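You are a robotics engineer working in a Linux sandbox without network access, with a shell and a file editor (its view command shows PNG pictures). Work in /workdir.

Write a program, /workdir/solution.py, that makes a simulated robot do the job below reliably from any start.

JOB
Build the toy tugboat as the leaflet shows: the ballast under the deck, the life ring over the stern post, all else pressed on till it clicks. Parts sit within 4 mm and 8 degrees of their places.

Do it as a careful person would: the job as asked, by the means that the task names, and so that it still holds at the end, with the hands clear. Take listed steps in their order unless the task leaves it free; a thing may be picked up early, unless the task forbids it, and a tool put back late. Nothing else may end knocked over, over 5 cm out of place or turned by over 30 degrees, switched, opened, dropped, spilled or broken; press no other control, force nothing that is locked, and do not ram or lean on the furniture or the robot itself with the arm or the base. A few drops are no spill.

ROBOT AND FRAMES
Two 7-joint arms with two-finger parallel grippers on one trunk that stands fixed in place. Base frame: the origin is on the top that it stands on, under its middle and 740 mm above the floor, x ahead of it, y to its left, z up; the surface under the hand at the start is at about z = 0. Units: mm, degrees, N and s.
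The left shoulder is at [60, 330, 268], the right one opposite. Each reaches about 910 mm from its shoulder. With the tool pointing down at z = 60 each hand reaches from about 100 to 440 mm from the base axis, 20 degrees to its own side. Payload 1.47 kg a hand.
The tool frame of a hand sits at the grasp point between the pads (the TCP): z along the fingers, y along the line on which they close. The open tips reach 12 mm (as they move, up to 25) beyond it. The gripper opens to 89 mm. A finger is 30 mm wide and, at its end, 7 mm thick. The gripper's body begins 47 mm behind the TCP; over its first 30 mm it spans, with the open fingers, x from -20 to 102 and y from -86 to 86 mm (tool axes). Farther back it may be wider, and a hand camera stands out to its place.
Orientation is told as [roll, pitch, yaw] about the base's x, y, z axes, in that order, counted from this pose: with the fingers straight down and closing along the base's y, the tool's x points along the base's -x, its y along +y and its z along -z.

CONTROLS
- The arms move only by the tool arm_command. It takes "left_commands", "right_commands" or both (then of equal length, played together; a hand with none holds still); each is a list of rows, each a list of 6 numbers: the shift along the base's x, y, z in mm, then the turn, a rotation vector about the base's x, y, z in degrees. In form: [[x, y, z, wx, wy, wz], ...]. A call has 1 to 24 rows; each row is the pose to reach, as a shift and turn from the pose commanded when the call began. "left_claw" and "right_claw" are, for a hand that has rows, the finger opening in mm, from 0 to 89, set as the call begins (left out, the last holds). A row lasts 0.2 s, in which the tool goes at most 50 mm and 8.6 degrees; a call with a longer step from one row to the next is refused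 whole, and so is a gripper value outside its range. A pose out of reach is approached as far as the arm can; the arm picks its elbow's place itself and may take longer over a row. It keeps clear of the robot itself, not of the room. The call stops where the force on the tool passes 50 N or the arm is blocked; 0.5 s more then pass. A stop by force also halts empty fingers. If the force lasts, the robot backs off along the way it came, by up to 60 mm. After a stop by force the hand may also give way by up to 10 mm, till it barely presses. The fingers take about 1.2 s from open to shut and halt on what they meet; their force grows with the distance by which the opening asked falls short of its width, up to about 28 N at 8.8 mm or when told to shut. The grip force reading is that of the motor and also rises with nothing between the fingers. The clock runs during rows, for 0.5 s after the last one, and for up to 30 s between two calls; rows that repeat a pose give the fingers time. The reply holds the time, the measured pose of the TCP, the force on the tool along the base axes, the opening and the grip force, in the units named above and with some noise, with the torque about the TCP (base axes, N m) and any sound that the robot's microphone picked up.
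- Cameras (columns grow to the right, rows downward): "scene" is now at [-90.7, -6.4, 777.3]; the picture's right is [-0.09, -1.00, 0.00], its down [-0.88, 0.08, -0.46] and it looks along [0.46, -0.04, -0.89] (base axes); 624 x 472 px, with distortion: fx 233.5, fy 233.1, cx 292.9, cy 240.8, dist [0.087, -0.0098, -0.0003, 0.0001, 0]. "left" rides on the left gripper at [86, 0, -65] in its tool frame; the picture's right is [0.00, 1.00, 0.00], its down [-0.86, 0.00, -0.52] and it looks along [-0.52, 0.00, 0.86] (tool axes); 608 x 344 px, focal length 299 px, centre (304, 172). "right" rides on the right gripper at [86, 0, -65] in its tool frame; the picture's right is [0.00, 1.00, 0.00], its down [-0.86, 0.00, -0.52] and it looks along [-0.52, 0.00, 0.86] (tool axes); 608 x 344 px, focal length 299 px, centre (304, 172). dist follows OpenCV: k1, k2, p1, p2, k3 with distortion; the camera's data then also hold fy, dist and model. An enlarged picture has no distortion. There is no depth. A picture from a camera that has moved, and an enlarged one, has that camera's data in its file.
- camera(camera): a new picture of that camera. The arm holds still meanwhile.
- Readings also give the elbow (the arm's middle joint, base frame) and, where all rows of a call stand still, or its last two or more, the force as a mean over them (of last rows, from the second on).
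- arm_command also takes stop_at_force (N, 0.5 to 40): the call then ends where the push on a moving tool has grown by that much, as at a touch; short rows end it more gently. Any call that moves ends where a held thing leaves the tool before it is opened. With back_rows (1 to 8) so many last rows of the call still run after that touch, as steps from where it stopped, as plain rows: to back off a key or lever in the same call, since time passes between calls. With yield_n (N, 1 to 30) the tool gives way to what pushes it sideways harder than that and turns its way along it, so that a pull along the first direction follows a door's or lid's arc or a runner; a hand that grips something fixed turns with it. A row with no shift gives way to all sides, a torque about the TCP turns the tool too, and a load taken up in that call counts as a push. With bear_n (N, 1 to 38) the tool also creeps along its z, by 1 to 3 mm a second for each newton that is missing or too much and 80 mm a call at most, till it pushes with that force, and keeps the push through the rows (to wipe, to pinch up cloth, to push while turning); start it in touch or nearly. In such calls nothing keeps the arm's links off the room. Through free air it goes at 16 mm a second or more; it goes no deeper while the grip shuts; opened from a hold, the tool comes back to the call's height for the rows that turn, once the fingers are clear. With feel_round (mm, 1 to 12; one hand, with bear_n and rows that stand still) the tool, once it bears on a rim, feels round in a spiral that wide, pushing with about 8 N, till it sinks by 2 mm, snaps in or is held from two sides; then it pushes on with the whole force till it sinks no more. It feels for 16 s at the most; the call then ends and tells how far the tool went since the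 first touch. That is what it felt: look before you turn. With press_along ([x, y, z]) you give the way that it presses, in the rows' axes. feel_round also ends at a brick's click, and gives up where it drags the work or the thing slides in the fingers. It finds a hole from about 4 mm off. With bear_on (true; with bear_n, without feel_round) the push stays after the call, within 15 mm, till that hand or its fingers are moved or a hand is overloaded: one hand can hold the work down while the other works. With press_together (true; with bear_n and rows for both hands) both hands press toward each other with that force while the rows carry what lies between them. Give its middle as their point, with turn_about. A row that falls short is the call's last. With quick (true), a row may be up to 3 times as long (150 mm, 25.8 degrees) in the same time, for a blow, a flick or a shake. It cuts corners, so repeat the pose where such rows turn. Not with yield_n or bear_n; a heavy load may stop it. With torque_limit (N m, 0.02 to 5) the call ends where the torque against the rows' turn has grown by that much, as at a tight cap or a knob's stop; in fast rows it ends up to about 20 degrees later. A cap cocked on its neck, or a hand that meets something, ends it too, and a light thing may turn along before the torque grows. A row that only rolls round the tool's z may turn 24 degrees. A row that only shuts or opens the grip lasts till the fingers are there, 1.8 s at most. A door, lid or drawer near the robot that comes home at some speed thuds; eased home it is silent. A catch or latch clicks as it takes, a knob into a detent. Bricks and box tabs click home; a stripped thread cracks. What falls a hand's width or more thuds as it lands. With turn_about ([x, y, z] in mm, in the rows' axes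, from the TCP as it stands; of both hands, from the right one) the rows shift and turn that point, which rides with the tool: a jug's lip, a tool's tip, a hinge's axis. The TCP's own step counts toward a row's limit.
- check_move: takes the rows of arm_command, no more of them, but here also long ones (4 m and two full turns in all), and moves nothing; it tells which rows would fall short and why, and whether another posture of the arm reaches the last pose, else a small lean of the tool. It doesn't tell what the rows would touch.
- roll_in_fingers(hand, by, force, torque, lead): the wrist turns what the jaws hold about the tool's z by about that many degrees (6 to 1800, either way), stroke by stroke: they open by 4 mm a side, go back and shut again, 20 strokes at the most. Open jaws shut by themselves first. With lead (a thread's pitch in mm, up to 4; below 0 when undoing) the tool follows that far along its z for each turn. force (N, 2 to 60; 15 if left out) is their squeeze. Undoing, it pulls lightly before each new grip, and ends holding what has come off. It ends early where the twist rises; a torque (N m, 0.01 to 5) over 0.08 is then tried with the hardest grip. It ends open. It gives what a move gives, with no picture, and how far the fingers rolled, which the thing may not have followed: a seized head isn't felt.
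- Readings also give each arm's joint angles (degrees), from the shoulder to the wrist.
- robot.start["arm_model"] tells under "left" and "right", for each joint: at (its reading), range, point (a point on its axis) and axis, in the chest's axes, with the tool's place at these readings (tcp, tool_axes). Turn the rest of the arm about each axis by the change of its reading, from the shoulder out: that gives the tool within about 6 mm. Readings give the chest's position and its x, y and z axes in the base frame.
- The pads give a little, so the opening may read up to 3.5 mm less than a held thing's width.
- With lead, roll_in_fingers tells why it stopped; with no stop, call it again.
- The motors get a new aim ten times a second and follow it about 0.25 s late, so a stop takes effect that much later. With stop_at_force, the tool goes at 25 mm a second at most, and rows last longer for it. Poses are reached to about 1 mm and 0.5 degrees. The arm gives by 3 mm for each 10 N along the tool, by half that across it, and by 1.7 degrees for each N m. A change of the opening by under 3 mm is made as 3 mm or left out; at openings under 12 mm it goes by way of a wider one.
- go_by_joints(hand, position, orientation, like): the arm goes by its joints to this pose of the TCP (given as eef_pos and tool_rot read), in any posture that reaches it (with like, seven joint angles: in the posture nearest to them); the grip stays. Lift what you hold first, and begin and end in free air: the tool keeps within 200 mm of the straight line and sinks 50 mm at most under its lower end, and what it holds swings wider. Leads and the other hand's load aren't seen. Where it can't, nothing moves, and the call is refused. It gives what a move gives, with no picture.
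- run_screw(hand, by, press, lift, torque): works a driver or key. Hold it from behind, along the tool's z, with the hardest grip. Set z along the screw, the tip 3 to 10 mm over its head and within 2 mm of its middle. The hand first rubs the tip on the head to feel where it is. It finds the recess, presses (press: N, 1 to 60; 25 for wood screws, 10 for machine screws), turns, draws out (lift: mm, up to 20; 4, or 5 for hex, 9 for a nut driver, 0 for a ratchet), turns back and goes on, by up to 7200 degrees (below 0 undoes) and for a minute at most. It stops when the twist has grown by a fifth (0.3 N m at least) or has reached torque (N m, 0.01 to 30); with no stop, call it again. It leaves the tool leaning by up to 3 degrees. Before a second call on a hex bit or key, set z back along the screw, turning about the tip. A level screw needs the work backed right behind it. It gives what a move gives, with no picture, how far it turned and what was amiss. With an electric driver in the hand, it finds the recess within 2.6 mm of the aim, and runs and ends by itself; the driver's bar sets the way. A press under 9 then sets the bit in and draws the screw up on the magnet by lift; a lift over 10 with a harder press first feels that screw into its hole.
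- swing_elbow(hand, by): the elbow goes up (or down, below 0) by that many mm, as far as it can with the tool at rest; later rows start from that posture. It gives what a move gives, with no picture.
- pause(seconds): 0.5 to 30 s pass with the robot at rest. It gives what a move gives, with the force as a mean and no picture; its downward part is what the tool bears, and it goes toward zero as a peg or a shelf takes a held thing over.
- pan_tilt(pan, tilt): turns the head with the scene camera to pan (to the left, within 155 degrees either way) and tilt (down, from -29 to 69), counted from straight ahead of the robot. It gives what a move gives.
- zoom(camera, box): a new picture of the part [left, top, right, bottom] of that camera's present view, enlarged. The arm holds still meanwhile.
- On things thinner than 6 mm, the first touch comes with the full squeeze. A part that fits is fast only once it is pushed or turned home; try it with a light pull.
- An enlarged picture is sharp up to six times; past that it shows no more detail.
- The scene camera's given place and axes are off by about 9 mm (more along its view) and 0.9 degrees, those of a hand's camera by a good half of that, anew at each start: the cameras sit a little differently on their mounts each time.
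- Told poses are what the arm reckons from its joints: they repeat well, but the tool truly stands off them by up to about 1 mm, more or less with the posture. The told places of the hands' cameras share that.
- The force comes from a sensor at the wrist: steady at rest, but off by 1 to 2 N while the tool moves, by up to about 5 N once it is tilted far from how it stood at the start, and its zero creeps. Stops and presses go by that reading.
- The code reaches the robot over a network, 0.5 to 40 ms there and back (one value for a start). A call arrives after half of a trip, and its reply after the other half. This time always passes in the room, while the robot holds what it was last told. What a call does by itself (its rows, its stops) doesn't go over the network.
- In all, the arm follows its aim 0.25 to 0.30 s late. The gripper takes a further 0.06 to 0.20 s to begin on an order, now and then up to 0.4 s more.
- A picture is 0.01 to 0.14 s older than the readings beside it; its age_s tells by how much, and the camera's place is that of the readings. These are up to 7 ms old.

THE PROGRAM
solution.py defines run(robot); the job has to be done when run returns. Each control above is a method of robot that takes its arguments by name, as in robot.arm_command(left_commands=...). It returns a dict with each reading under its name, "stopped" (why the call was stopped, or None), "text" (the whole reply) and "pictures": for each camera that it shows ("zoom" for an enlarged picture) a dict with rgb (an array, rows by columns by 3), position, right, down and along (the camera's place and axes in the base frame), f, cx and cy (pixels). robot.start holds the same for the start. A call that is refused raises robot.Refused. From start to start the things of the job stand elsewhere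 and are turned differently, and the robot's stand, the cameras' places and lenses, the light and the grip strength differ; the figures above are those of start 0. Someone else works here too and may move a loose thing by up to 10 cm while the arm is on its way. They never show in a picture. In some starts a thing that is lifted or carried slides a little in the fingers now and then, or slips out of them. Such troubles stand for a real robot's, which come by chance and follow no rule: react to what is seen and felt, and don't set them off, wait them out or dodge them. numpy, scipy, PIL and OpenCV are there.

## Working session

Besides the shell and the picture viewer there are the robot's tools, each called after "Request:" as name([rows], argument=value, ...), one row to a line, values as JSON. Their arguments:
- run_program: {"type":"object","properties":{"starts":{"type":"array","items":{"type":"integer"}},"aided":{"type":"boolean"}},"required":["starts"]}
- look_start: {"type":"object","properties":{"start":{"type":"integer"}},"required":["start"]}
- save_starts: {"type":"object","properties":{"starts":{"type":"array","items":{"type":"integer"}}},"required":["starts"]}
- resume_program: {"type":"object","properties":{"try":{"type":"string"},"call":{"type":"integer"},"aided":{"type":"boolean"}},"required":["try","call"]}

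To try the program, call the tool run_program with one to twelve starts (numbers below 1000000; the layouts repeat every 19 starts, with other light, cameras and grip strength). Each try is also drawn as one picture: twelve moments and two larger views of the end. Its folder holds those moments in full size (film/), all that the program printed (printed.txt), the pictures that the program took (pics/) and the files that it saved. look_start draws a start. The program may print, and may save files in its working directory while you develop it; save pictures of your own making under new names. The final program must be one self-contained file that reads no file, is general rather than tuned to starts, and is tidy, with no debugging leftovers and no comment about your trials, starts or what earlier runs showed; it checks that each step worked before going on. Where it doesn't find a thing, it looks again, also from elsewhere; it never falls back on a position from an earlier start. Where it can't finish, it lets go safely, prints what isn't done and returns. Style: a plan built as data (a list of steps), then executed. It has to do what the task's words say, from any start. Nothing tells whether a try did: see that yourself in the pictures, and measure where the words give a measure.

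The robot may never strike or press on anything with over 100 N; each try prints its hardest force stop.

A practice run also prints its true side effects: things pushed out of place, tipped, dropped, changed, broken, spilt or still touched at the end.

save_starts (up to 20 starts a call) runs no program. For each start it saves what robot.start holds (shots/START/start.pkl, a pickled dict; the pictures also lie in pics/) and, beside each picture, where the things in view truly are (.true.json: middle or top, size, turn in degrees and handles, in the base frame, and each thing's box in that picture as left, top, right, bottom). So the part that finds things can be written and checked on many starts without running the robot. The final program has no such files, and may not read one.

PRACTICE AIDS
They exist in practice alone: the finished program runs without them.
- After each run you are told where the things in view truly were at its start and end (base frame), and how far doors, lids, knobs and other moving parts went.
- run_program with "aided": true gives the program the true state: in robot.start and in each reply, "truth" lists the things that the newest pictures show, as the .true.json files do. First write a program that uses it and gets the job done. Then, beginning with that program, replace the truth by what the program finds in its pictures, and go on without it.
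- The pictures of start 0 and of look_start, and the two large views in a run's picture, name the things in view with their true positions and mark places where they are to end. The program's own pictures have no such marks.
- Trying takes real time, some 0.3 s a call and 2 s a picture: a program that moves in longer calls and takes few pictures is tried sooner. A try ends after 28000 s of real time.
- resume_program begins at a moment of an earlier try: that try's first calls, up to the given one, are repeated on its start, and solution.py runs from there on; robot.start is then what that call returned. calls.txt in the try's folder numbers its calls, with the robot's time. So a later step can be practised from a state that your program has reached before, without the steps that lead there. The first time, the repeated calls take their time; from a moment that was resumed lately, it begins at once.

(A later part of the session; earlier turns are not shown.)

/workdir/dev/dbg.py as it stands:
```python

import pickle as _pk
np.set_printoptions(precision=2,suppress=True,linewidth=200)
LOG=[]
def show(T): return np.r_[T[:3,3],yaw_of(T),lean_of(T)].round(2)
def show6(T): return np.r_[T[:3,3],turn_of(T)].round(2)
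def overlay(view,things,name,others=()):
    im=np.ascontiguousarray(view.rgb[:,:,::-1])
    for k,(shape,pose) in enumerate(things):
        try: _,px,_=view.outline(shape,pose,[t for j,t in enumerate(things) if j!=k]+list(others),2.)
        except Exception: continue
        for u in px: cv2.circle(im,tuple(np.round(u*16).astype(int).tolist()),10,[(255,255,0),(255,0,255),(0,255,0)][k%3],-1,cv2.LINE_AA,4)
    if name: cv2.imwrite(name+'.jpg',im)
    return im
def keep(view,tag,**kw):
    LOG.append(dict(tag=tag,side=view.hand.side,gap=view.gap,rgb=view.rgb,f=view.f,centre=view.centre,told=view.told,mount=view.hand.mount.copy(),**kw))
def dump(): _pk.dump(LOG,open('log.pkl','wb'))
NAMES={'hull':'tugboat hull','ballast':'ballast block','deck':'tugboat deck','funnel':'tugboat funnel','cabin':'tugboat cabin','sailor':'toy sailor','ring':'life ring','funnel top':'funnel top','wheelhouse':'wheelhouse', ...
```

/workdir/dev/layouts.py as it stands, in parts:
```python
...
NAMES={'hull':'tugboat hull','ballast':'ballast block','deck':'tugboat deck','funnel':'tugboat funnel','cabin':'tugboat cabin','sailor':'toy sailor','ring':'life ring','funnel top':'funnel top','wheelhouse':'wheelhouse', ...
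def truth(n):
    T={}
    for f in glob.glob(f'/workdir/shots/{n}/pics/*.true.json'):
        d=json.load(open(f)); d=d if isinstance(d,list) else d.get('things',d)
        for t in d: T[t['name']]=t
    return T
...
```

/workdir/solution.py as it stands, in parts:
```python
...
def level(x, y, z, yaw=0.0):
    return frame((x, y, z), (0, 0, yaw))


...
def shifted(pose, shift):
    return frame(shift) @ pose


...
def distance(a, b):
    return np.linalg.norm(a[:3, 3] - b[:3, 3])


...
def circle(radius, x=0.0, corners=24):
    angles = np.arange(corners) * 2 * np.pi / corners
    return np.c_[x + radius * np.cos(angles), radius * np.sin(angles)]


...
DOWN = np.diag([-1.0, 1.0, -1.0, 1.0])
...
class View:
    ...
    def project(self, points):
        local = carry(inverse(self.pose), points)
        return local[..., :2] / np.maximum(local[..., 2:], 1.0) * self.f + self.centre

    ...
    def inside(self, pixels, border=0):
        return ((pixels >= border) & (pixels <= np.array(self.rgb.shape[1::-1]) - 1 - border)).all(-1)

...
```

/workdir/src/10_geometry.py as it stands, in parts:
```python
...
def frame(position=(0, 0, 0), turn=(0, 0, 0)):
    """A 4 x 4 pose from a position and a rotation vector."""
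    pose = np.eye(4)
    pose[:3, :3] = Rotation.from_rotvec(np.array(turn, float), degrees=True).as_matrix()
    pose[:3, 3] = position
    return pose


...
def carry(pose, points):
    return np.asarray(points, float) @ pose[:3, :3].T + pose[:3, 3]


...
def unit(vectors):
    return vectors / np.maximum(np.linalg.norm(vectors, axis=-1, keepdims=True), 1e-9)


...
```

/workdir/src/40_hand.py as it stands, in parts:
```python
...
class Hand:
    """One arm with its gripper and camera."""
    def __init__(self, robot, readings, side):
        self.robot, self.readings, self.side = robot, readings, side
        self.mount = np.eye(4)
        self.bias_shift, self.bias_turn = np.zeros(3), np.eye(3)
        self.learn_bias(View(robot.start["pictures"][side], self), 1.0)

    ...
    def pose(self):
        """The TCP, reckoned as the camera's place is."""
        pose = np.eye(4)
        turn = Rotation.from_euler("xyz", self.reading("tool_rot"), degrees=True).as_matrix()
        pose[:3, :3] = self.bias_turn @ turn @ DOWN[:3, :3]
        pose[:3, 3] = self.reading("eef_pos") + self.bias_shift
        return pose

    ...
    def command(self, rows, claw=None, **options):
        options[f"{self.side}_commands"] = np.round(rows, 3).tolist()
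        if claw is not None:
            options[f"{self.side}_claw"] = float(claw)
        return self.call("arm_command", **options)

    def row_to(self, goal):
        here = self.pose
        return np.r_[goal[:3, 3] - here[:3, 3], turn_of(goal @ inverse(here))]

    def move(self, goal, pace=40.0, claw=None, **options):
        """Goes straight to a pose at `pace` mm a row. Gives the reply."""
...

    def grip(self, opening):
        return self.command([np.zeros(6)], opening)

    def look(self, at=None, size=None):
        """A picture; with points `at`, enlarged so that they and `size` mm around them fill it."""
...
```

```bash
cd /workdir; python3 - <<'EOF'
import pickle,numpy as np,sys
sys.path.insert(0,'dev')
from layouts import *
for n in range(15,19):
    s=pickle.load(open(f'shots/{n}/start.pkl','rb')); T=truth(n)
    print(n,s['left_eef_pos'],s['left_joint angles'][6],s['right_eef_pos'],s['right_joint angles'][6],[t for k,t in T.items() if k not in NAMES.values()])
for tray,ps in (('deck tray',['deck','ballast','ring','sailor']),('cabin tray',['cabin','wheelhouse','roof','funnel','funnel top','lamp'])):
    for p in ps:
        o=[]
        for n in range(19):
            T=truth(n)
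            if tray in T and NAMES[p] in T and 'yaw' in T[NAMES[p]]:
                a=np.radians(T[tray]['yaw']); d=np.array(T[NAMES[p]]['centre'][:2])-T[tray]['centre'][:2]
                o.append((d@[np.cos(a),np.sin(a)],d@[-np.sin(a),np.cos(a)],T[NAMES[p]]['yaw']-T[tray]['yaw'],T[NAMES[p]]['foot_top_z'][0]))
        o=np.array(o); print(p,o.mean(0).round(1),o.std(0).round(1),len(o))
EOF
sed -n 41,200p runs/005_start0/printed.txt | grep -v "^left_\|^right_\|^chest\|dict_keys" | sed 's/right hand would fall short//; s/(1 is at the shoulder)//; s/degrees//g; s/the arm would meet the robot.s body/BODY/; s/another posture of the arm reaches the last pose/OTHER/; s/no clear posture reaches the last pose from here/NONE/' | cut -c1-220; cat dev/e1.py
```

```text
15 [99.0, 728.8, 297.1] 95.9 [462.8, 3.2, 348.7] -139.3 [{'name': 'tugboat leaflet', 'centre': [536.0, 214.0, 133.0], 'size': [420.0, 193.0, 265.0], 'yaw': -93.0, 'tilt': 0, 'foot_top_z': [0.0, 265.0], 'box': [0, 277, 117, 344]}, {'name': 'yellow t-shirt', 'centre': [359.0, 699.0, 42.0], 'corners': [[254.0, 640.0, 11.0], [443.0, 652.0, 10.0], [466.0, 765.0, 11.0], [335.0, 770.0, 14.0]], 'top_z': 136.0, 'own_corners': [[359.0, 773.0, 5.0], [373.0, 700.0, 5.0], [266.0, 646.0, 5.0], [444.0, 749.0, 5.0]], 'lies_open': 0.19, 'neck': [350.0, 620.0, 11.0], 'box': [217, 207, 339, 330]}, {'name': 'small washing basket', 'centre': [360.0, 700.0, 43.0], 'size': [280.0, 190.0, 85.0], 'yaw': 180.0, 'tilt': 0, 'foot_top_z': [0.0, 85.0], 'box': [197, 169, 359, 344]}, {'name': 'cabin tray', 'centre': [293.0, -141.0, 6.0], 'size': [230.0, 170.0, 11.0], 'yaw': -92.0, 'tilt': 0, 'foot_top_z': [0.0, 11.0]}]
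16 [392.3, 244.9, 321.4] -134.5 [496.7, -64.2, 263.1] -146.2 [{'name': 'tugboat leaflet', 'centre': [505.0, 90.0, 133.0], 'size': [420.0, 193.0, 265.0], 'yaw': -90.0, 'tilt': 0, 'foot_top_z': [0.0, 265.0], 'box': [0, 82, 369, 344]}, {'name': 'deck tray', 'centre': [244.0, 346.0, 6.0], 'size': [230.0, 170.0, 11.0], 'yaw': -100.0, 'tilt': 0, 'foot_top_z': [0.0, 11.0], 'box': [323, 0, 485, 30]}, {'name': 'cabin tray', 'centre': [249.0, -179.0, 6.0], 'size': [230.0, 170.0, 11.0], 'yaw': -93.0, 'tilt': 0, 'foot_top_z': [0.0, 11.0], 'box': [0, 0, 36, 22]}]
17 [391.8, 351.7, 287.5] -154.4 [388.7, -45.4, 310.3] -139.6 [{'name': 'tugboat leaflet', 'centre': [495.0, 147.0, 133.0], 'size': [420.0, 193.0, 265.0], 'yaw': -91.0, 'tilt': 0, 'foot_top_z': [0.0, 265.0], 'box': [0, 84, 312, 344]}, {'name': 'deck tray', 'centre': [240.0, 410.0, 6.0], 'size': [230.0, 170.0, 11.0], 'yaw': -93.0, 'tilt': 0, 'foot_top_z': [0.0, 11.0], 'box': [247, 0, 478, 24]}, {'name': 'cabin tray', 'centre': [222.0, -177.0, 6.0], 'size': [230.0, 170.0, 11.0], 'yaw': -93.0, 'tilt': 0, 'foot_top_z': [0.0, 11.0]}, {'name': 'yellow t-shirt', 'centre': [309.0, 650.0, 42.0], 'corners': [[204.0, 590.0, 11.0], [392.0, 602.0, 10.0], [416.0, 715.0, 11.0], [285.0, 720.0, 14.0]], 'top_z': 136.0, 'own_corners': [[308.0, 723.0, 5.0], [323.0, 650.0, 5.0], [215.0, 596.0, 5.0], [394.0, 699.0, 5.0]], 'lies_open': 0.19, 'neck': [300.0, 570.0, 11.0], 'box': [537, 0, 608, 106]}, {'name': 'small washing basket', 'centre': [310.0, 650.0, 43.0], 'size': [280.0, 190.0, 85.0], 'yaw': -180.0, 'tilt': 0, 'foot_top_z': [0.0, 85.0], 'box': [474, 0, 608, 162]}]
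18 [462.1, 23.0, 351.3] -142.0 [395.2, -462.2, 324.9] 145.0 [{'name': 'tugboat leaflet', 'centre': [541.0, 12.0, 133.0], 'size': [420.0, 193.0, 265.0], 'yaw': -88.0, 'tilt': 0, 'foot_top_z': [0.0, 265.0], 'box': [39, 44, 552, 310]}, {'name': 'cabin tray', 'centre': [281.0, -342.0, 6.0], 'size': [230.0, 170.0, 11.0], 'yaw': -85.0, 'tilt': 0, 'foot_top_z': [0.0, 11.0]}, {'name': 'deck tray', 'centre': [292.0, 205.0, 6.0], 'size': [230.0, 170.0, 11.0], 'yaw': -92.0, 'tilt': 0, 'foot_top_z': [0.0, 11.0]}]
deck [-0.9 37.7  0.   4. ] [0.5 0.4 0.  0. ] 18
ballast [-65.2 -42.1   0.    4. ] [0.4 0.6 0.  0. ] 16
ring [ 11.8 -42.    0.    4. ] [0.4 0.5 0.  0. ] 18
sailor [ 71.9 -41.9   0.    4. ] [0.4 0.5 0.  0. ] 18
cabin [-71.9  39.9   0.    4. ] [0.5 0.4 0.  0. ] 14
wheelhouse [ 2.  39.9  0.   4. ] [0.4 0.3 0.  0. ] 14
roof [74.1 40.   0.   4. ] [0.4 0.5 0.  0. ] 13
funnel [-71.8 -42.2   0.    4. ] [0.4 0.5 0.  0. ] 14
funnel top [  0.3 -42.    0.    4. ] [0.3 0.3 0.  0. ] 13
lamp [ 72.3 -42.1   0.    4. ] [0.3 0.5 0.  0. ] 10
right 230 -330 90 0.59 : row 2 (row 2: joint 2, 4 at its end ; short by 24.0 mm and 0.0 ; OTHER)
right 230 -330 -90 0.54 : row 1, 2 (row 1: BODY; short by 68.0 mm and 51.0 ; OTHER)
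right 230 -330 170 0.88 : row 2 (row 2: joint 4 at its end ; short by 11.0 mm and 0.0 ; OTHER)
right 210 -330 0 0.38 : row 1, 2 (row 1: BODY; short by 23.0 mm and 0.0 ; NONE; it does with the tool turned by [-21.0, 21.0, 0.0]  about the base axes)
right 210 -330 90 0.63 : row 2 (row 2: BODY; short by 125.0 mm and 0.0 ; NONE; it does with the tool turned by [0.0, 15.0, 0.0]  about the base axes)
right 210 -330 -90 0.48 : row 1, 2 (row 1: BODY; short by 78.0 mm and 52.0 ; NONE; it does with the tool turned by [0.0, 15.0, 0.0]  about the base axes)
right 210 -330 170 0.9 : row 2 (row 2: joint 2, 4 at its end ; short by 59.0 mm and 0.0 ; OTHER)
right 190 -330 0 0.38 : row 1, 2 (row 1: BODY; short by 48.0 mm and 0.0 ; NONE; it does with the tool turned by [0.0, 30.0, 0.0]  about the base axes)
right 190 -330 90 0.66 : row 1, 2 (row 1: BODY; short by 18.0 mm and 10.0 ; NONE)
right 190 -330 -90 0.58 : row 1, 2 (row 1: BODY; short by 97.0 mm and 57.0 ; NONE)
right 190 -330 170 0.99 : row 2 (row 2: BODY; short by 113.0 mm and 0.0 ; OTHER)
right 180 -330 0 0.41 : row 1, 2 (row 1: BODY; short by 60.0 mm and 0.0 ; NONE)
right 180 -330 90 0.56 : row 1, 2 (row 1: BODY; short by 28.0 mm and 15.0 ; NONE)
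right 180 -330 -90 0.5 : row 1, 2 (row 1: BODY; short by 99.0 mm and 54.0 ; NONE)
right 180 -330 170 0.92 : row 1, 2 (row 1: BODY; short by 5.0 mm and 6.0 ; NONE; it does with the tool turned by [-9.0, 12.0, 0.0]  about the base axes)
left 199 -295 0 1.0 left hand would fall short: row 1, 2 (row 1: the arm would meet the other arm; short by 101.0 mm and 0.0 ; NONE; it does with the tool turned by [-21.0, 21.0, 0.0]  about the base axes)
left 199 -295 -90 0.95 left hand would fall short: row 1, 2 (row 1: the arm would meet the other arm; short by 89.0 mm and 15.0 ; NONE; it does with the tool turned by [0.0, 15.0, 0.0]  about the base axes)
left 199 -295 90 0.77 left hand would fall short: row 1, 2 (row 1: the arm would meet the other arm; short by 138.0 mm and 23.0 ; NONE; it does with the tool turned by [-11.0, 11.0, 0.0]  about the base axes)
left 196 -367 0 0.83 left hand would fall short: row 1, 2 (row 1: the arm would meet the other arm; short by 177.0 mm and 0.0 ; NONE)
left 196 -367 -90 0.88 left hand would fall short: row 1, 2 (row 1: the arm would meet the other arm; short by 175.0 mm and 26.0 ; NONE)
left 196 -367 90 0.86 left hand would fall short: row 1, 2 (row 1: the arm would meet the other arm; short by 208.0 mm and 32.0 ; NONE)
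left 194 -439 0 0.83 left hand would fall short: row 1, 2 (row 1: the arm would meet the other arm; short by 252.0 mm and 0.0 ; NONE)
left 194 -439 -90 0.9 left hand would fall short: row 1, 2 (row 1: the arm would meet the other arm; short by 245.0 mm and 33.0 ; NONE)
left 194 -439 90 0.89 left hand would fall short: row 1, 2 (row 1: the arm would meet the other arm; short by 276.0 mm and 37.0 ; NONE)
left 103 -49 0 0.2 every row is in reach
left 103 -49 -90 0.76 left hand would fall short: row 2 (row 2: joint 1 at its end ; short by 39.0 mm and 0.0 ; OTHER)
left 103 -49 90 0.19 every row is in reach
{'stopped': None, 'text': 'every row is in reach', 'every row is in reach': '', 'pictures': {}}
def run(robot):
    g=Rig(robot)
    r=g.go('left',[400,-65,330],rot([0,0,0]))
    print(r['text']); print(r.keys(), r.get('pictures',{}).keys())
    g.go('left',[330,200,250],rot([0,0,0]))
    r=robot.camera(camera='left'); print(r['text'])
    g.go('right',[330,-450,300],rot([0,0,0]))
    g.go('right',[330,-370,200],rot([0,0,0]))
    g.pic('right')
    for h,pts in [('right',[(300,-330),(270,-330),(250,-330),(230,-330),(210,-330),(190,-330),(180,-330)]),('left',[(199,-295),(196,-367),(194,-439),(103,-49)])]:
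        for x,y in pts:
            for yaw in ([0,90,-90,170] if h=='right' else [0,-90,90]):
                p0,Ra=g.pose(h)
                rows=[[x-p0[0],y-p0[1],150-p0[2],0,0,yaw],[x-p0[0],y-p0[1],25-p0[2],0,0,yaw]]
                t=time.time()
                r=robot.check_move(**{h+'_commands':rows})
                print(h,x,y,yaw,round(time.time()-t,2),r['text'])
    print(r)
    g.save()
```

```bash
cd /workdir; git init -q 2>/dev/null; mkdir -p old; cp -r src old/src_v1; cat > src/38_arm.py <<'EOF'


# ---------------------------------------------------------------- what an arm can reach

OUTWARD = np.diag([1.0, -1.0, -1.0])


def wrap(angles):
    return (np.asarray(angles) + 180.0) % 360.0 - 180.0


class Arm:
    """An arm's joints. A stance is a pose of its tool told round its foot: radius, bearing and height of
    the TCP, then twist (0: the camera outermost), tilt (above 0: the camera dips) and roll."""

    def __init__(self, start, side):
        model = start["arm_model"][side]
        chest, tool = frame(start["chest position"]), frame(model["tcp"])
        chest[:3, :3], tool[:3, :3] = np.transpose(start["chest axes"]), np.transpose(model["tool_axes"])
        self.at, self.limits = np.array(model["at"]), np.array(model["range"])
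        self.points, self.axes = carry(chest, model["point"]), unit(np.array(model["axis"]) @ chest[:3, :3].T)
        self.tool, self.foot = chest @ tool, self.points[0] * [1, 1, 0]

    def poses(self, stances):
        radius, bearing, height, twist, tilt, roll = np.moveaxis(np.asarray(stances, float), -1, 0)
        poses = np.tile(np.eye(4), np.shape(radius) + (1, 1))
        angles = np.stack([bearing + twist, tilt, roll], -1)
        poses[..., :3, :3] = Rotation.from_euler("ZYX", angles, degrees=True).as_matrix() @ OUTWARD
        poses[..., :3, 3] = self.foot + np.stack(
            [radius * np.cos(np.radians(bearing)), radius * np.sin(np.radians(bearing)), height], -1)
        return poses

    def stances(self, poses):
        x, y, height = np.moveaxis(poses[..., :3, 3] - self.foot, -1, 0)
        yaw, tilt, roll = Rotation.from_matrix(poses[..., :3, :3] @ OUTWARD).as_euler("ZYX", degrees=True).T
        bearing = np.degrees(np.arctan2(y, x))
        return np.stack([np.hypot(x, y), bearing, height, wrap(yaw - bearing), tilt, roll], -1)

    def forward(self, joints):
        """The tool's poses, and the joints' points and axes, for rows of joint angles."""
        link, points, axes = np.tile(np.eye(4), (len(joints), 1, 1)), [], []
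        for angle, point, axis in zip((joints - self.at).T, self.points, self.axes):
            points.append(link[:, :3, :3] @ point + link[:, :3, 3])
            axes.append(link[:, :3, :3] @ axis)
            step = np.tile(np.eye(4), (len(joints), 1, 1))
            step[:, :3, :3] = Rotation.from_rotvec(np.outer(angle, axis), degrees=True).as_matrix()
            step[:, :3, 3] = point - step[:, :3, :3] @ point
            link = link @ step
        return link @ self.tool, np.stack(points, 1), np.stack(axes, 1)

    def solve(self, poses):
        """Joint angles with the elbow up for tool poses, and by how much they fall short."""
        radius, bearing, _, twist, _, _ = self.stances(poses).T
        way, out = self.axes[0, 2], np.clip((radius - 200) / 500, 0, 1)
        joints = np.c_[way * bearing, 85 * out - 20, 0 * out, 175 - 125 * out, 0 * out, 5 + 60 * out, -way * twist]
        for _ in range(30):
            tools, points, axes = self.forward(joints)
            turns = Rotation.from_matrix(poses[:, :3, :3] @ tools[:, :3, :3].transpose(0, 2, 1)).as_rotvec()
            errors = np.c_[poses[:, :3, 3] - tools[:, :3, 3], 300 * turns]
            rates = np.concatenate([np.cross(axes, tools[:, None, :3, 3] - points), 300 * axes], 2)
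            rates *= np.array([1, 1, 0.5, 1, 1, 1, 1])[:, None]
            steps = rates @ np.linalg.solve(rates.transpose(0, 2, 1) @ rates + 400 * np.eye(6), errors[..., None])
            steps = np.degrees(steps[..., 0]) * [1, 1, 0.5, 1, 1, 1, 1]
            steps /= np.maximum(np.abs(steps).max(1, keepdims=True) / 20, 1)
            joints = np.clip(joints + steps, *self.limits.T)
        return joints, np.linalg.norm(errors, axis=1)
EOF
cat > dev/t_arm.py <<'EOF'
import pickle,time,glob
exec(''.join(open(f).read() for f in sorted(glob.glob('/workdir/src/[1-3]*.py'))))
np.set_printoptions(precision=1,suppress=True,linewidth=200)
s=pickle.load(open('/workdir/shots/1/start.pkl','rb'))
for side in('left','right'):
    a=Arm(s,side); print(a.stances(a.tool),a.at,a.solve(a.tool[None]))
    st=np.array([[r,20,30,tw,t,0] for r,tw,t in [(150,0,15),(170,0,10),(170,0,15),(210,0,0),(250,90,0),(250,90,15),(400,0,0),(700,0,0),(720,0,0),(740,0,0),(780,0,-20),(400,0,-60),(400,90,-60)]])
    t=time.time(); j,e=a.solve(a.poses(st)); print(time.time()-t)
    for x in zip(st,j,e): print(*x)
t=time.time(); j,e=a.solve(a.poses(np.tile(st,(50,1)))); print(time.time()-t)
EOF
python3 dev/t_arm.py
```

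```text
[393.   22.7 319.3 157.3   0.    0. ] [-54.6 -19.1  27.  119.    8.8  78.3 149.3] (array([[-22.7, -16.7,  -0. , 119.1,   0. ,  77.6, 157.2]]), array([0.]))
0.01181340217590332
[150  20  30   0  15   0] [-20.  -28.2  -0.  179.5  -0.   43.7  -0. ] 3.2800125588730744e-13
[170  20  30   0  10   0] [-20.  -28.3  -0.  180.   -0.   38.3  -0. ] 3.673578518918381e-13
[170  20  30   0  15   0] [-20.  -22.4  -0.  175.6  -0.   41.8  -0. ] 4.4932349880035996e-13
[210  20  30   0   0   0] [-20.  -25.9  -0.  181.   -0.   25.   -0. ] 2.9857423579406144e-13
[250  20  30  90   0   0] [-20.  -15.4  -0.  173.2   0.   22.2  90. ] 4.63132106169874e-13
[250  20  30  90  15   0] [-17.8 -13.4  -9.7 170.5  28.4  27.4  57. ] 1.962392100384504e-13
[400  20  30   0   0   0] [-20.    9.7  -0.  143.7   0.   26.7  -0. ] 3.859018596497003e-13
[700  20  30   0   0   0] [-20.   61.7   0.   54.9   0.   63.4  -0. ] 5.116596951193868e-13
[720  20  30   0   0   0] [-20.   71.4   0.   37.    0.   71.6  -0. ] 1.728054461391829e-11
[740  20  30   0   0   0] [-20.   82.4   0.   17.    0.   79.4  -0. ] 12.565632738750292
[780  20  30   0 -20   0] [-20.   65.8   0.   54.2   0.   40.   -0. ] 3.2878862266632207e-13
[400  20  30   0 -60   0] [-20.   48.7   0.  161.7  -0.  -90.4  -0. ] 4.008726674005368e-13
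[400  20  30  90 -60   0] [  9.8  31.1  -4.3 124.2 -53.1  71.3 155.6] 2.762974670528443e-13
[507.9  37.6 294.8 142.4   0.   -0. ] [  27.     5.7   11.2   99.3   -1.1   75.1 -141.5] (array([[  37.6,    5.6,    0. ,   99.3,    0. ,   75.1, -142.4]]), array([0.]))
0.016093015670776367
[150  20  30   0  15   0] [ 20.  -28.1   0.  179.4   0.   43.7   0. ] 2.7488848009072827e-13
[170  20  30   0  10   0] [ 20.  -28.2   0.  179.9   0.   38.3   0. ] 3.3921222978035824e-13
[170  20  30   0  15   0] [ 20.  -22.3   0.  175.6   0.   41.7   0. ] 3.5062099060700654e-13
[210  20  30   0   0   0] [ 20.  -25.8   0.  180.9   0.   24.9   0. ] 3.0180531530823266e-13
[250  20  30  90   0   0] [ 20.  -15.4   0.  173.2   0.   22.2 -90. ] 2.934240807039031e-13
[250  20  30  90  15   0] [ 17.8 -13.3   9.7 170.5 -28.4  27.4 -57. ] 2.471903021239107e-13
[400  20  30   0   0   0] [ 20.    9.7   0.  143.6   0.   26.7   0. ] 3.000510774079641e-13
[700  20  30   0   0   0] [20.  61.8  0.  54.7 -0.  63.5  0. ] 3.6484922024504925e-13
[720  20  30   0   0   0] [20.  71.6  0.  36.8 -0.  71.7  0. ] 2.8895516711891356e-11
[740  20  30   0   0   0] [20.  82.5 -0.  16.8  0.  79.5  0. ] 12.753688398236703
[780  20  30   0 -20   0] [20.  65.9  0.  54.1 -0.  40.   0. ] 1.579106294408683e-13
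[400  20  30   0 -60   0] [ 20.   48.6   0.  161.7   0.  -90.3   0. ] 4.916539265132384e-13
[400  20  30  90 -60   0] [  -9.8   31.1    4.3  124.2   53.1   71.3 -155.6] 1.5564115900166108e-13
0.16139674186706543
```

```bash
cd /workdir; python3 - <<'EOF'
s=open('src/40_hand.py').read()
s=s.replace("        self.mount = np.eye(4)\n","        self.arm, self.mount = Arm(robot.start, side), np.eye(4)\n")
a=s.index("    def grip(self")
s=s[:a]+'''    def rows_through(self, poses):
        """The rows of one call that lead through poses; their turn may pass half a circle."""
        rows = np.array([self.row_to(pose) for pose in poses])
        for before, row in zip(rows, rows[1:]):
            if np.linalg.norm(row[3:] - before[3:]) > 180:
                row[3:] -= 360 * unit(row[3:])
        return rows

    def follow(self, path, claw=None):
        """Goes along finely spaced poses as fast as rows allow. Gives whether it got to the end."""
        while True:
            rows, chosen, last = self.rows_through(path), [], np.zeros(6)
            for k, row in enumerate(rows):
                ahead = rows[min(k + 1, len(rows) - 1)] - last
                if k == len(rows) - 1 or np.linalg.norm(ahead[:3]) > 46 or np.linalg.norm(ahead[3:]) > 8.3:
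                    chosen, last = chosen + [k], row
            chosen = chosen[:24]
            reply = self.command(rows[chosen], claw)
            if reply["stopped"] or distance(self.pose, path[chosen[-1]]) > 8:
                return False
            path = path[chosen[-1] + 1:]
            if not len(path):
                return True

    def verdict(self, poses):
        rows = np.round(self.rows_through(poses), 3).tolist()
        return self.robot.check_move(**{f"{self.side}_commands": rows})["text"]

'''+s[a:]
open('src/40_hand.py','w').write(s)
EOF
cat > dev/e6.py <<'EOF'
import time
def run(robot):
    try: run2(robot)
    finally: dump()
def short(t):
    for a,b in (('right hand would fall short: ',''),('left hand would fall short: ',''),('(1 is at the shoulder)',''),(' degrees',''),("the arm would meet the robot's body",'BODY'),('the arm would meet the other arm','ARM'),('another posture of the arm reaches the last pose','OTHER'),('no clear posture reaches the last pose from here','NONE'),('every row is in reach','ok')): t=t.replace(a,b)
    return t
def run2(robot):
    t0=time.time(); print('wall',t0)
    rd=dict(robot.start); H={s:Hand(robot,rd,s) for s in('left','right')}
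    def go(h,st):
        a=h.arm.stances(h.pose); ok=h.follow(h.arm.poses(np.linspace(a,st,200)[1:])); print(h.side,st,ok,h.joints,rd['clock']); return ok
    sg={'left':1,'right':-1}
    for h in H.values():
        if h.pose[2,3]<330: h.move(shifted(h.pose,(0,0,340-h.pose[2,3])))
    for h in sorted(H.values(),key=lambda h:-abs(h.pose[1,3])): go(h,[380,80*sg[h.side],350,0,0,0])
    T={}
    for h in H.values():
        s=sg[h.side]
        for r,b in ((330,35),(400,-10),(380,-55)):
            go(h,[r,b*s,400,0,-31,0]); v=h.look(); keep(v,'survey',truth=rd['truth']); T.update({t['name']:t for t in rd['truth']})
            for n in ('deck tray','cabin tray'):
                if n in T and b!=35 and v.inside(v.project(np.array(T[n]['centre'])),70):
                    keep(h.look(T[n]['centre'],130),'zoom',truth=rd['truth'])
        go(h,[380,80*s,350,0,0,0])
    LOG.append(dict(tag='truth',truth=T))
    print('wall',time.time())
    near=lambda h,n:np.linalg.norm(np.array(T[NAMES[n]]['centre'][:2])-h.arm.foot[:2])
    for h in H.values():
        o=[x for x in H.values() if x is not h][0]
        for n in NAMES:
            if NAMES[n] not in T or n=='hull' or near(h,n)>830 or not (near(h,n)<205 or near(o,n)<165): continue
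            if n in ('ballast','ring') and near(h,n)>205 and near(o,n)>150: continue
            st=h.arm.stances(level(*T[NAMES[n]]['centre'][:2],32)@DOWN); s0=h.arm.stances(h.pose)
            cands=[(0,0),(0,10),(0,20),(0,30),(45,15),(-45,15)] if st[0]<300 else [(0,0),(0,-10),(0,-20),(60,0),(-60,0),(120,0),(-120,0)]
            for tw,tl in cands:
                g=np.array([st[0],st[1],32,tw,tl,0]); m=g.copy(); m[2]=300; m[0]=np.clip(m[0],300,600); u=g.copy(); u[2]=90
                W=np.vstack([np.linspace(s0,m,6)[1:],u,g])
                j,e=h.arm.solve(h.arm.poses(g[None])); txt=short(h.verdict(h.arm.poses(W)))
                print(h.side,n,g[:5].round(),j[0].round(),e[0].round(),txt[:110]); LOG.append(dict(tag='check',side=h.side,W=W,text=txt,other=o.joints))
    print('wall',time.time())
EOF
cat src/[1-4]*.py dev/dbg.py dev/e6.py > solution.py
```

```text
(no output)
```

Request:
run_program(starts=[10,2,16,12], aided=true)

```text
start 10: the program ran to its end; ended at 36 s after 62 calls; force stops 0; side effects: none; picture: runs/011_start10/film.png
truly, at the start (base frame, mm): ballast block middle [208.0, 233.0, 13.0], turned -91.0 degrees; life ring middle [207.0, 156.0, 9.0], turned -91.0 degrees; tugboat deck middle [287.0, 168.0, 15.0], turned -91.0 degrees; tugboat cabin middle [255.0, -275.0, 20.0], turned -80.0 degrees; wheelhouse middle [268.0, -348.0, 19.0], turned -80.0 degrees; wheelhouse roof middle [281.0, -419.0, 13.0], turned -80.0 degrees; roof lamp middle [200.0, -431.0, 15.0], turned -80.0 degrees; tugboat funnel middle [175.0, -289.0, 29.0], turned -80.0 degrees; funnel top middle [187.0, -360.0, 11.0], turned -80.0 degrees; toy sailor middle [206.0, 96.0, 22.0], turned -91.0 degrees; tugboat leaflet middle [474.0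, -239.0, 133.0], turned -89.0 degrees; deck tray middle [249.0, 167.0, 6.0], turned -91.0 degrees
truly, at the end (base frame, mm): tugboat hull middle [203.0, -94.0, 33.0], turned -118.0 degrees; ballast block middle [208.0, 233.0, 13.0], turned -91.0 degrees; life ring middle [207.0, 156.0, 9.0], turned -91.0 degrees; tugboat deck middle [287.0, 168.0, 15.0], turned -91.0 degrees; tugboat cabin middle [255.0, -275.0, 20.0], turned -80.0 degrees; wheelhouse middle [268.0, -348.0, 19.0], turned -80.0 degrees; wheelhouse roof middle [281.0, -419.0, 13.0], turned -80.0 degrees; roof lamp middle [200.0, -431.0, 15.0], turned -80.0 degrees; tugboat funnel middle [175.0, -289.0, 29.0], turned -80.0 degrees; funnel top middle [187.0, -360.0, 11.0], turned -80.0 degrees; toy sailor middle [206.0, 96.0, 22.0], turned -91.0 degrees; yellow t-shirt middle [309.0, 450.0, 42.0], its own corners (two of the hem, then the upper outer ends) [[309.0, 523.0, 5.0], [323.0, 450.0, 5.0], [215.0, 396.0, 5.0], [394.0, 499.0, 5.0]], the middle of its top edge [300.0, 370.0, 11.0], 19% lying open
   0.   0.] [  20. -116.    0.  181.    0.  106.   -0.] 146.0 row 6, 7 (row 6: joint 2, 4 at its end ; short by 21.0 mm and 0.0; NONE; it does with the tool turned by [-14.
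right funnel [122.  20.  32.   0.  10.] [ 20. -57.   0. 181.   0.  57.  -0.] 101.0 row 7 (row 7: joint 2, 4 at its end ; short by 10.0 mm and 0.0; OTHER)
right funnel [122.  20.  32.   0.  20.] [ 20. -31.  -0. 180.  -0.  50.  -0.] 0.0 ok
right funnel [122.  20.  32.   0.  30.] [ 20. -16.  -0. 172.  -0.  54.  -0.] 0.0 ok
right funnel [122.  20.  32.  45.  15.] [ 29. -48.   8. 181.  -2.  53. -30.] 77.0 row 6, 7 (row 6: BODY; short by 17.0 mm and 0.0; NONE; it does with the tool turned by [12.0, 26.0, -8.0] abou
right funnel [122.  20.  32. -45.  15.] [ 10. -49.  -8. 181.   2.  53.  30.] 77.0 row 6, 7 (row 6: BODY; short by 12.0 mm and 0.0; NONE)
right cabin [202.  16.  32.   0.   0.] [ 16. -29.  -0. 181.  -0.  27.  -0.] 16.0 ok
right cabin [202.  16.  32.   0.  10.] [ 16. -20.  -0. 174.  -0.  36.  -0.] 0.0 ok
right cabin [202.  16.  32.   0.  20.] [ 16. -11.  -0. 165.  -0.  45.  -0.] 0.0 ok
right cabin [202.  16.  32.   0.  30.] [ 16.  -1.  -0. 156.  -0.  55.  -0.] 0.0 ok
right cabin [202.  16.  32.  45.  15.] [ 14. -18.  10. 172. -10.  38. -29.] 0.0 ok
right cabin [202.  16.  32. -45.  15.] [ 17. -18. -10. 172.  10.  38.  29.] 0.0 ok
right funnel top [130. -13.  32.   0.   0.] [ -13. -116.    0.  181.    0.  103.   -0.] 158.0 row 6, 7 (row 6: joint 2, 4 at its end ; short by 13.0 mm and 0.0; OTHER)
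right funnel top [130. -13.  32.   0.  10.] [-13. -49.   0. 181.   0.  51.  -0.] 79.0 row 7 (row 7: BODY; short by 8.0 mm and 0.0; OTHER)
right funnel top [130. -13.  32.   0.  20.] [-13. -28.  -0. 179.  -0.  49.  -0.] 0.0 ok
right funnel top [130. -13.  32.   0.  30.] [-13. -14.  -0. 170.  -0.  54.  -0.] 0.0 ok
right funnel top [130. -13.  32.  45.  15.] [ -6. -43.   8. 181.  -3.  49. -30.] 58.0 ok
right funnel top [130. -13.  32. -45.  15.] [-21. -43.  -8. 181.   3.  49.  30.] 58.0 ok
right lamp [173. -36.  32.   0.   0.] [-36. -47.   0. 181.   0.  38.  -0.] 93.0 ok
right lamp [173. -36.  32.   0.  10.] [-36. -28.  -0. 179.  -0.  39.  -0.] 0.0 ok
right lamp [173. -36.  32.   0.  20.] [-36. -17.  -0. 171.  -0.  46.  -0.] 0.0 ok
right lamp [173. -36.  32.   0.  30.] [-36.  -6.  -0. 162.  -0.  54.  -0.] 0.0 ok
right lamp [173. -36.  32.  45.  15.] [-34. -26.   9. 178.  -7.  40. -30.] 0.0 ok
right lamp [173. -36.  32. -45.  15.] [-37. -26.  -9. 178.   7.  40.  30.] 0.0 ok
wall 1798444663.047853

start 2: the program ran to its end; ended at 38 s after 71 calls; force stops 0; side effects: none; picture: runs/011_start2/film.png
truly, at the start (base frame, mm): tugboat hull middle [194.0, -60.0, 33.0], turned 7.0 degrees; ballast block middle [205.0, 312.0, 13.0], turned -92.0 degrees; life ring middle [203.0, 235.0, 9.0], turned -92.0 degrees; tugboat deck middle [283.0, 245.0, 15.0], turned -92.0 degrees; tugboat cabin middle [283.0, -198.0, 20.0], turned -97.0 degrees; wheelhouse middle [274.0, -271.0, 19.0], turned -97.0 degrees; wheelhouse roof middle [266.0, -343.0, 13.0], turned -97.0 degrees; roof lamp middle [184.0, -331.0, 15.0], turned -97.0 degrees; tugboat funnel middle [201.0, -188.0, 29.0], turned -97.0 degrees; funnel top middle [193.0, -259.0, 11.0],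 turned -97.0 degrees; toy sailor middle [201.0, 175.0, 22.0], turned -92.0 degrees; tugboat leaflet middle [496.0, 70.0, 133.0], turned -92.0 degrees; cabin tray middle [235.0, -264.0, 6.0], turned -97.0 degrees; deck tray middle [245.0, 245.0, 6.0], turned -92.0 degrees
truly, at the end (base frame, mm): tugboat hull middle [194.0, -60.0, 33.0], turned 7.0 degrees; ballast block middle [205.0, 312.0, 13.0], turned -92.0 degrees; life ring middle [203.0, 235.0, 9.0], turned -92.0 degrees; tugboat deck middle [283.0, 245.0, 15.0], turned -92.0 degrees; tugboat cabin middle [283.0, -198.0, 20.0], turned -97.0 degrees; wheelhouse middle [274.0, -271.0, 19.0], turned -97.0 degrees; wheelhouse roof middle [266.0, -343.0, 13.0], turned -97.0 degrees; roof lamp middle [184.0, -331.0, 15.0], turned -97.0 degrees; tugboat funnel middle [201.0, -188.0, 29.0], turned -97.0 degrees; funnel top middle [193.0, -259.0, 11.0], turned -97.0 degrees; toy sailor middle [201.0, 175.0, 22.0], turned -92.0 degrees; yellow t-shirt middle [309.0, 549.0, 42.0], its own corners (two of the hem, then the upper outer ends) [[309.0, 623.0, 5.0], [323.0, 550.0, 5.0], [216.0, 496.0, 5.0], [394.0, 599.0, 5.0]], the middle of its top edge [300.0, 470.0, 11.0], 19% lying open; small washing basket middle [310.0, 550.0, 43.0], turned 180.0 degrees
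nd 0.0; NONE; it does with the tool turned by [14.0, 4.0, 0.0] about 
right ballast [658.  77.  32. 120.   0.] [  77.   50.   -0.   75.   -0.   54. -120.] 0.0 row 5, 6, 7 (row 5: ARM; short by 47.0 mm and 8.0; NONE; it does with the tool turned by [7.0, 13.0, 0.0] abou
right ballast [ 658.   77.   32. -120.    0.] [ 77.  50.  -0.  75.  -0.  54. 120.] 0.0 row 5, 6, 7 (row 5: ARM; short by 6.0 mm and 0.0; NONE; it does with the tool turned by [-1.0, 15.0, 0.0] abou
right funnel [200.  45.  32.   0.   0.] [ 45. -30.  -0. 181.  -0.  27.  -0.] 22.0 ok
right funnel [200.  45.  32.   0.  10.] [ 45. -20.  -0. 174.  -0.  36.  -0.] 0.0 ok
right funnel [200.  45.  32.   0.  20.] [ 45. -11.  -0. 165.  -0.  46.  -0.] 0.0 ok
right funnel [200.  45.  32.   0.  30.] [ 45.  -2.  -0. 157.  -0.  55.  -0.] 0.0 ok
right funnel [200.  45.  32.  45.  15.] [ 44. -19.  10. 173. -10.  38. -29.] 0.0 ok
right funnel [200.  45.  32. -45.  15.] [ 46. -19. -10. 173.  10.  38.  29.] 0.0 ok
right funnel top [151.  28.  32.   0.   0.] [  28. -106.   -0.  181.   -0.   85.   -0.] 191.0 row 7 (row 7: joint 2, 4 at its end ; short by 49.0 mm and 0.0; OTHER)
right funnel top [151.  28.  32.   0.  10.] [ 28. -36.  -0. 181.  -0.  43.  -0.] 30.0 ok
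right funnel top [151.  28.  32.   0.  20.] [ 28. -22.  -0. 175.  -0.  47.  -0.] 0.0 ok
right funnel top [151.  28.  32.   0.  30.] [ 28. -10.  -0. 166.  -0.  54.  -0.] 0.0 ok
right funnel top [151.  28.  32.  45.  15.] [ 32. -33.   9. 181.  -5.  43. -30.] 12.0 ok
right funnel top [151.  28.  32. -45.  15.] [ 24. -33.  -9. 181.   5.  43.  30.] 12.0 ok
right lamp [124.  -0.  32.   0.   0.] [  -0. -116.   -0.  181.   -0.  105.   -0.] 149.0 row 6, 7 (row 6: joint 2, 4 at its end ; short by 18.0 mm and 0.0; NONE; it does with the tool turned by [-11.
right lamp [124.  -0.  32.   0.  10.] [ -0. -55.  -0. 181.  -0.  55.  -0.] 95.0 row 7 (row 7: joint 2, 4 at its end ; short by 6.0 mm and 0.0; OTHER)
right lamp [124.  -0.  32.   0.  20.] [ -0. -30.  -0. 180.  -0.  50.  -0.] 0.0 ok
right lamp [124.  -0.  32.   0.  30.] [ -0. -16.  -0. 172.  -0.  54.  -0.] 0.0 ok
right lamp [124.  -0.  32.  45.  15.] [  8. -47.   8. 181.  -3.  52. -30.] 72.0 row 6, 7 (row 6: BODY; short by 7.0 mm and 0.0; NONE; it does with the tool turned by [21.0, 20.0, -8.0] about
right lamp [124.  -0.  32. -45.  15.] [ -9. -47.  -8. 181.   2.  52.  30.] 72.0 row 6, 7 (row 6: BODY; short by 7.0 mm and 0.0; NONE; it does with the tool turned by [-29.0, 0.0, 6.0] about 
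wall 1798444679.9114788

start 16: the program ran to its end; ended at 42 s after 59 calls; force stops 0; side effects: none; picture: runs/011_start16/film.png
truly, at the start (base frame, mm): tugboat hull middle [192.0, 73.0, 33.0], turned -108.0 degrees; ballast block middle [214.0, 417.0, 13.0], turned -100.0 degrees; life ring middle [200.0, 342.0, 9.0], turned -100.0 degrees; tugboat deck middle [281.0, 340.0, 15.0], turned -100.0 degrees; tugboat cabin middle [293.0, -109.0, 20.0], turned -93.0 degrees; wheelhouse middle [289.0, -183.0, 19.0], turned -93.0 degrees; wheelhouse roof middle [286.0, -255.0, 13.0], turned -93.0 degrees; roof lamp middle [204.0, -249.0, 15.0], turned -93.0 degrees; tugboat funnel middle [211.0, -105.0, 29.0], turned -93.0 degrees; funnel top middle [207.0, -177.0, 11.0], turned -93.0 degrees; toy sailor middle [190.0, 283.0, 22.0], turned -100.0 degrees; tugboat leaflet middle [505.0, 90.0, 133.0], turned -90.0 degrees; deck tray middle [244.0, 346.0, 6.0], turned -100.0 degrees; cabin tray middle [249.0, -179.0, 6.0], turned -93.0 degrees
truly, at the end (base frame, mm): tugboat hull middle [192.0, 73.0, 33.0], turned -108.0 degrees; ballast block middle [214.0, 417.0, 13.0], turned -100.0 degrees; life ring middle [200.0, 342.0, 9.0], turned -100.0 degrees; tugboat deck middle [281.0, 340.0, 15.0], turned -100.0 degrees; tugboat cabin middle [293.0, -109.0, 20.0], turned -93.0 degrees; wheelhouse middle [289.0, -183.0, 19.0], turned -93.0 degrees; wheelhouse roof middle [286.0, -255.0, 13.0], turned -93.0 degrees; roof lamp middle [204.0, -249.0, 15.0], turned -93.0 degrees; tugboat funnel middle [211.0, -105.0, 29.0], turned -93.0 degrees; funnel top middle [207.0, -177.0, 11.0], turned -93.0 degrees; toy sailor middle [190.0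, 283.0, 22.0], turned -100.0 degrees; yellow t-shirt middle [309.0, 650.0, 42.0], its own corners (two of the hem, then the upper outer ends) [[308.0, 723.0, 5.0], [323.0, 650.0, 5.0], [215.0, 596.0, 5.0], [394.0, 699.0, 5.0]], the middle of its top edge [300.0, 570.0, 11.0], 19% lying open; small washing basket middle [310.0, 650.0, 43.0], turned -180.0 degrees
r [627.  78.  32.   0. -10.] [ 78.  38.  -0. 100.   0.  32.   0.] 0.0 row 6, 7 (row 6: ARM; short by 202.0 mm and 0.0; NONE; it does with the tool turned by [6.0, 29.0, 5.0] about 
right sailor [627.  78.  32.   0. -20.] [ 78.  35.  -0. 110.   0.  15.   0.] 0.0 row 6, 7 (row 6: ARM; short by 202.0 mm and 0.0; NONE; it does with the tool turned by [6.0, 28.0, 10.0] about
right sailor [627.  78.  32.  60.   0.] [ 78.  44.  -0.  87.   0.  49. -60.] 0.0 row 6, 7 (row 6: ARM; short by 150.0 mm and 0.0; NONE; it does with the tool turned by [-2.0, 30.0, 0.0] about
right sailor [627.  78.  32. -60.   0.] [78. 44. -0. 87.  0. 49. 60.] 0.0 row 6, 7 (row 6: ARM; short by 99.0 mm and 0.0; OTHER)
right sailor [627.  78.  32. 120.   0.] [  78.   44.   -0.   87.    0.   49. -120.] 0.0 row 6, 7 (row 6: ARM; short by 200.0 mm and 0.0; OTHER)
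right sailor [ 627.   78.   32. -120.    0.] [ 78.  44.  -0.  87.   0.  49. 120.] 0.0 ok
right ring [686.  78.  32.   0.   0.] [78. 57. -0. 63.  0. 60.  0.] 0.0 row 6, 7 (row 6: ARM; short by 223.0 mm and 0.0; NONE)
right ring [686.  78.  32.   0. -10.] [78. 49. -0. 81.  0. 40.  0.] 0.0 row 6, 7 (row 6: ARM; short by 223.0 mm and 0.0; NONE; it does with the tool turned by [6.0, 29.0, 5.0] about 
right ring [686.  78.  32.   0. -20.] [78. 45. -0. 93.  0. 22.  0.] 0.0 row 6, 7 (row 6: ARM; short by 223.0 mm and 0.0; NONE; it does with the tool turned by [6.0, 28.0, 10.0] about
right ring [686.  78.  32.  60.   0.] [ 78.  57.  -0.  63.   0.  60. -60.] 0.0 row 6, 7 (row 6: ARM; short by 169.0 mm and 0.0; OTHER)
right ring [686.  78.  32. -60.   0.] [78. 57. -0. 63.  0. 60. 60.] 0.0 ok
right ring [686.  78.  32. 120.   0.] [  78.   57.   -0.   63.    0.   60. -120.] 0.0 row 6, 7 (row 6: ARM; short by 221.0 mm and 0.0; NONE; it does with the tool turned by [13.0, 27.0, 0.0] about
right ring [ 686.   78.   32. -120.    0.] [ 78.  57.  -0.  63.   0.  60. 120.] 0.0 ok
right lamp [165.  29.  32.   0.   0.] [ 29. -55.  -0. 181.  -0.  44.  -0.] 117.0 row 7 (row 7: joint 2, 4 at its end ; short by 27.0 mm and 0.0; OTHER)
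right lamp [165.  29.  32.   0.  10.] [ 29. -31.  -0. 181.  -0.  40.  -0.] 0.0 ok
right lamp [165.  29.  32.   0.  20.] [ 29. -19.  -0. 172.  -0.  46.   0.] 0.0 ok
right lamp [165.  29.  32.   0.  30.] [ 29.  -8.  -0. 164.  -0.  54.   0.] 0.0 ok
right lamp [165.  29.  32.  45.  15.] [ 32. -28.   9. 179.  -7.  41. -30.] 0.0 ok
right lamp [165.  29.  32. -45.  15.] [ 27. -28.  -9. 179.   7.  41.  30.] 0.0 ok
wall 1798444668.2778327

start 12: the program ran to its end; ended at 36 s after 21 calls; force stops 0; side effects: none; picture: runs/011_start12/film.png
truly, at the start (base frame, mm): tugboat hull middle [363.0, 228.0, 33.0], turned 63.0 degrees; ballast block middle [621.0, 477.0, 13.0], turned -134.0 degrees; life ring middle [567.0, 421.0, 9.0], turned -134.0 degrees; tugboat deck middle [633.0, 375.0, 15.0], turned -134.0 degrees; tugboat cabin middle [266.0, -4.0, 20.0], turned -133.0 degrees; wheelhouse middle [215.0, -58.0, 19.0], turned -133.0 degrees; wheelhouse roof middle [166.0, -110.0, 13.0], turned -133.0 degrees; roof lamp middle [108.0, -53.0, 15.0], turned -133.0 degrees; tugboat funnel middle [206.0, 52.0, 29.0], turned -133.0 degrees; funnel top middle [157.0, 0.0, 11.0], turned -133.0 degrees; toy sailor middle [525.0, 378.0, 22.0], turned -134.0 degrees; tugboat leaflet middle [590.0, 42.0, 133.0], turned -133.0 degrees; deck tray middle [605.0, 401.0, 6.0], turned -134.0 degrees; cabin tray middle [188.0, -29.0, 6.0], turned -133.0 degrees
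truly, at the end (base frame, mm): tugboat hull middle [363.0, 228.0, 33.0], turned 63.0 degrees; ballast block middle [621.0, 477.0, 13.0], turned -134.0 degrees; life ring middle [567.0, 421.0, 9.0], turned -134.0 degrees; tugboat deck middle [633.0, 375.0, 15.0], turned -134.0 degrees; tugboat cabin middle [266.0, -4.0, 20.0], turned -133.0 degrees; wheelhouse middle [215.0, -58.0, 19.0], turned -133.0 degrees; wheelhouse roof middle [166.0, -110.0, 13.0], turned -133.0 degrees; roof lamp middle [108.0, -53.0, 15.0], turned -133.0 degrees; tugboat funnel middle [206.0, 52.0, 29.0], turned -133.0 degrees; funnel top middle [157.0, 0.0, 11.0], turned -133.0 degrees; toy sailor middle [525.0, 378.0, 22.0], turned -134.0 degrees
wall 1798444538.7094128
left [380, 80, 350, 0, 0, 0] True [-37.8 -23.8 -33.3 115.7 -13.   84.6  12.1] 4.4
right [380, -80, 350, 0, 0, 0] True [-47.7 -21.5 -26.2 116.1  -9.1  83.3   8.8] 12.6
left [330, 35, 400, 0, -31, 0] True [-21.1 -53.8  -8.  141.4 -12.   61.7  10.3] 14.6
left [400, -10, 400, 0, -31, 0] True [  6.8 -38.7   2.2 134.3   2.6  53.3  -2.2] 16.7
left [380, -55, 400, 0, -31, 0] True [ 33.8 -44.3  14.4 136.   16.5  57.4 -13.4] 18.8
left [380, 80, 350, 0, 0, 0] True [-34.7 -24.6 -35.8 115.6 -13.7  84.6  13.5] 24.2
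right [330, -35, 400, 0, -31, 0] True [-28.2 -53.   -3.7 141.4  -6.1  60.9   5.6] 26.1
right [400, 10, 400, 0, -31, 0] True [ -0.4 -38.8   7.3 134.3   7.6  53.5  -6.4] 28.1
right [380, 55, 400, 0, -31, 0] True [ 26.5 -45.7  18.7 135.6  22.5  59.  -18. ] 30.1
right [380, -80, 350, 0, 0, 0] True [-42.2 -22.3 -30.1 115.6 -10.8  84.   10.7] 35.6
wall 1798444614.679901
wall 1798444614.6803026
```

```bash
cd /workdir; ls runs; grep wall runs/01[1-4]*/printed.txt
```

```text
002_start1
003_start2
004_start1
005_start0
006_start1
007_start1
008_start1
009_start1
010_start1
011_start10
011_start12
011_start16
011_start2
runs/011_start10/printed.txt:wall 1798444540.117392
runs/011_start10/printed.txt:wall 1798444612.6643658
runs/011_start10/printed.txt:wall 1798444663.047853
runs/011_start12/printed.txt:wall 1798444538.7094128
runs/011_start12/printed.txt:wall 1798444614.679901
runs/011_start12/printed.txt:wall 1798444614.6803026
runs/011_start16/printed.txt:wall 1798444539.4503584
runs/011_start16/printed.txt:wall 1798444634.0010364
runs/011_start16/printed.txt:wall 1798444668.2778327
runs/011_start2/printed.txt:wall 1798444537.3793826
runs/011_start2/printed.txt:wall 1798444613.156316
runs/011_start2/printed.txt:wall 1798444679.9114788
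```

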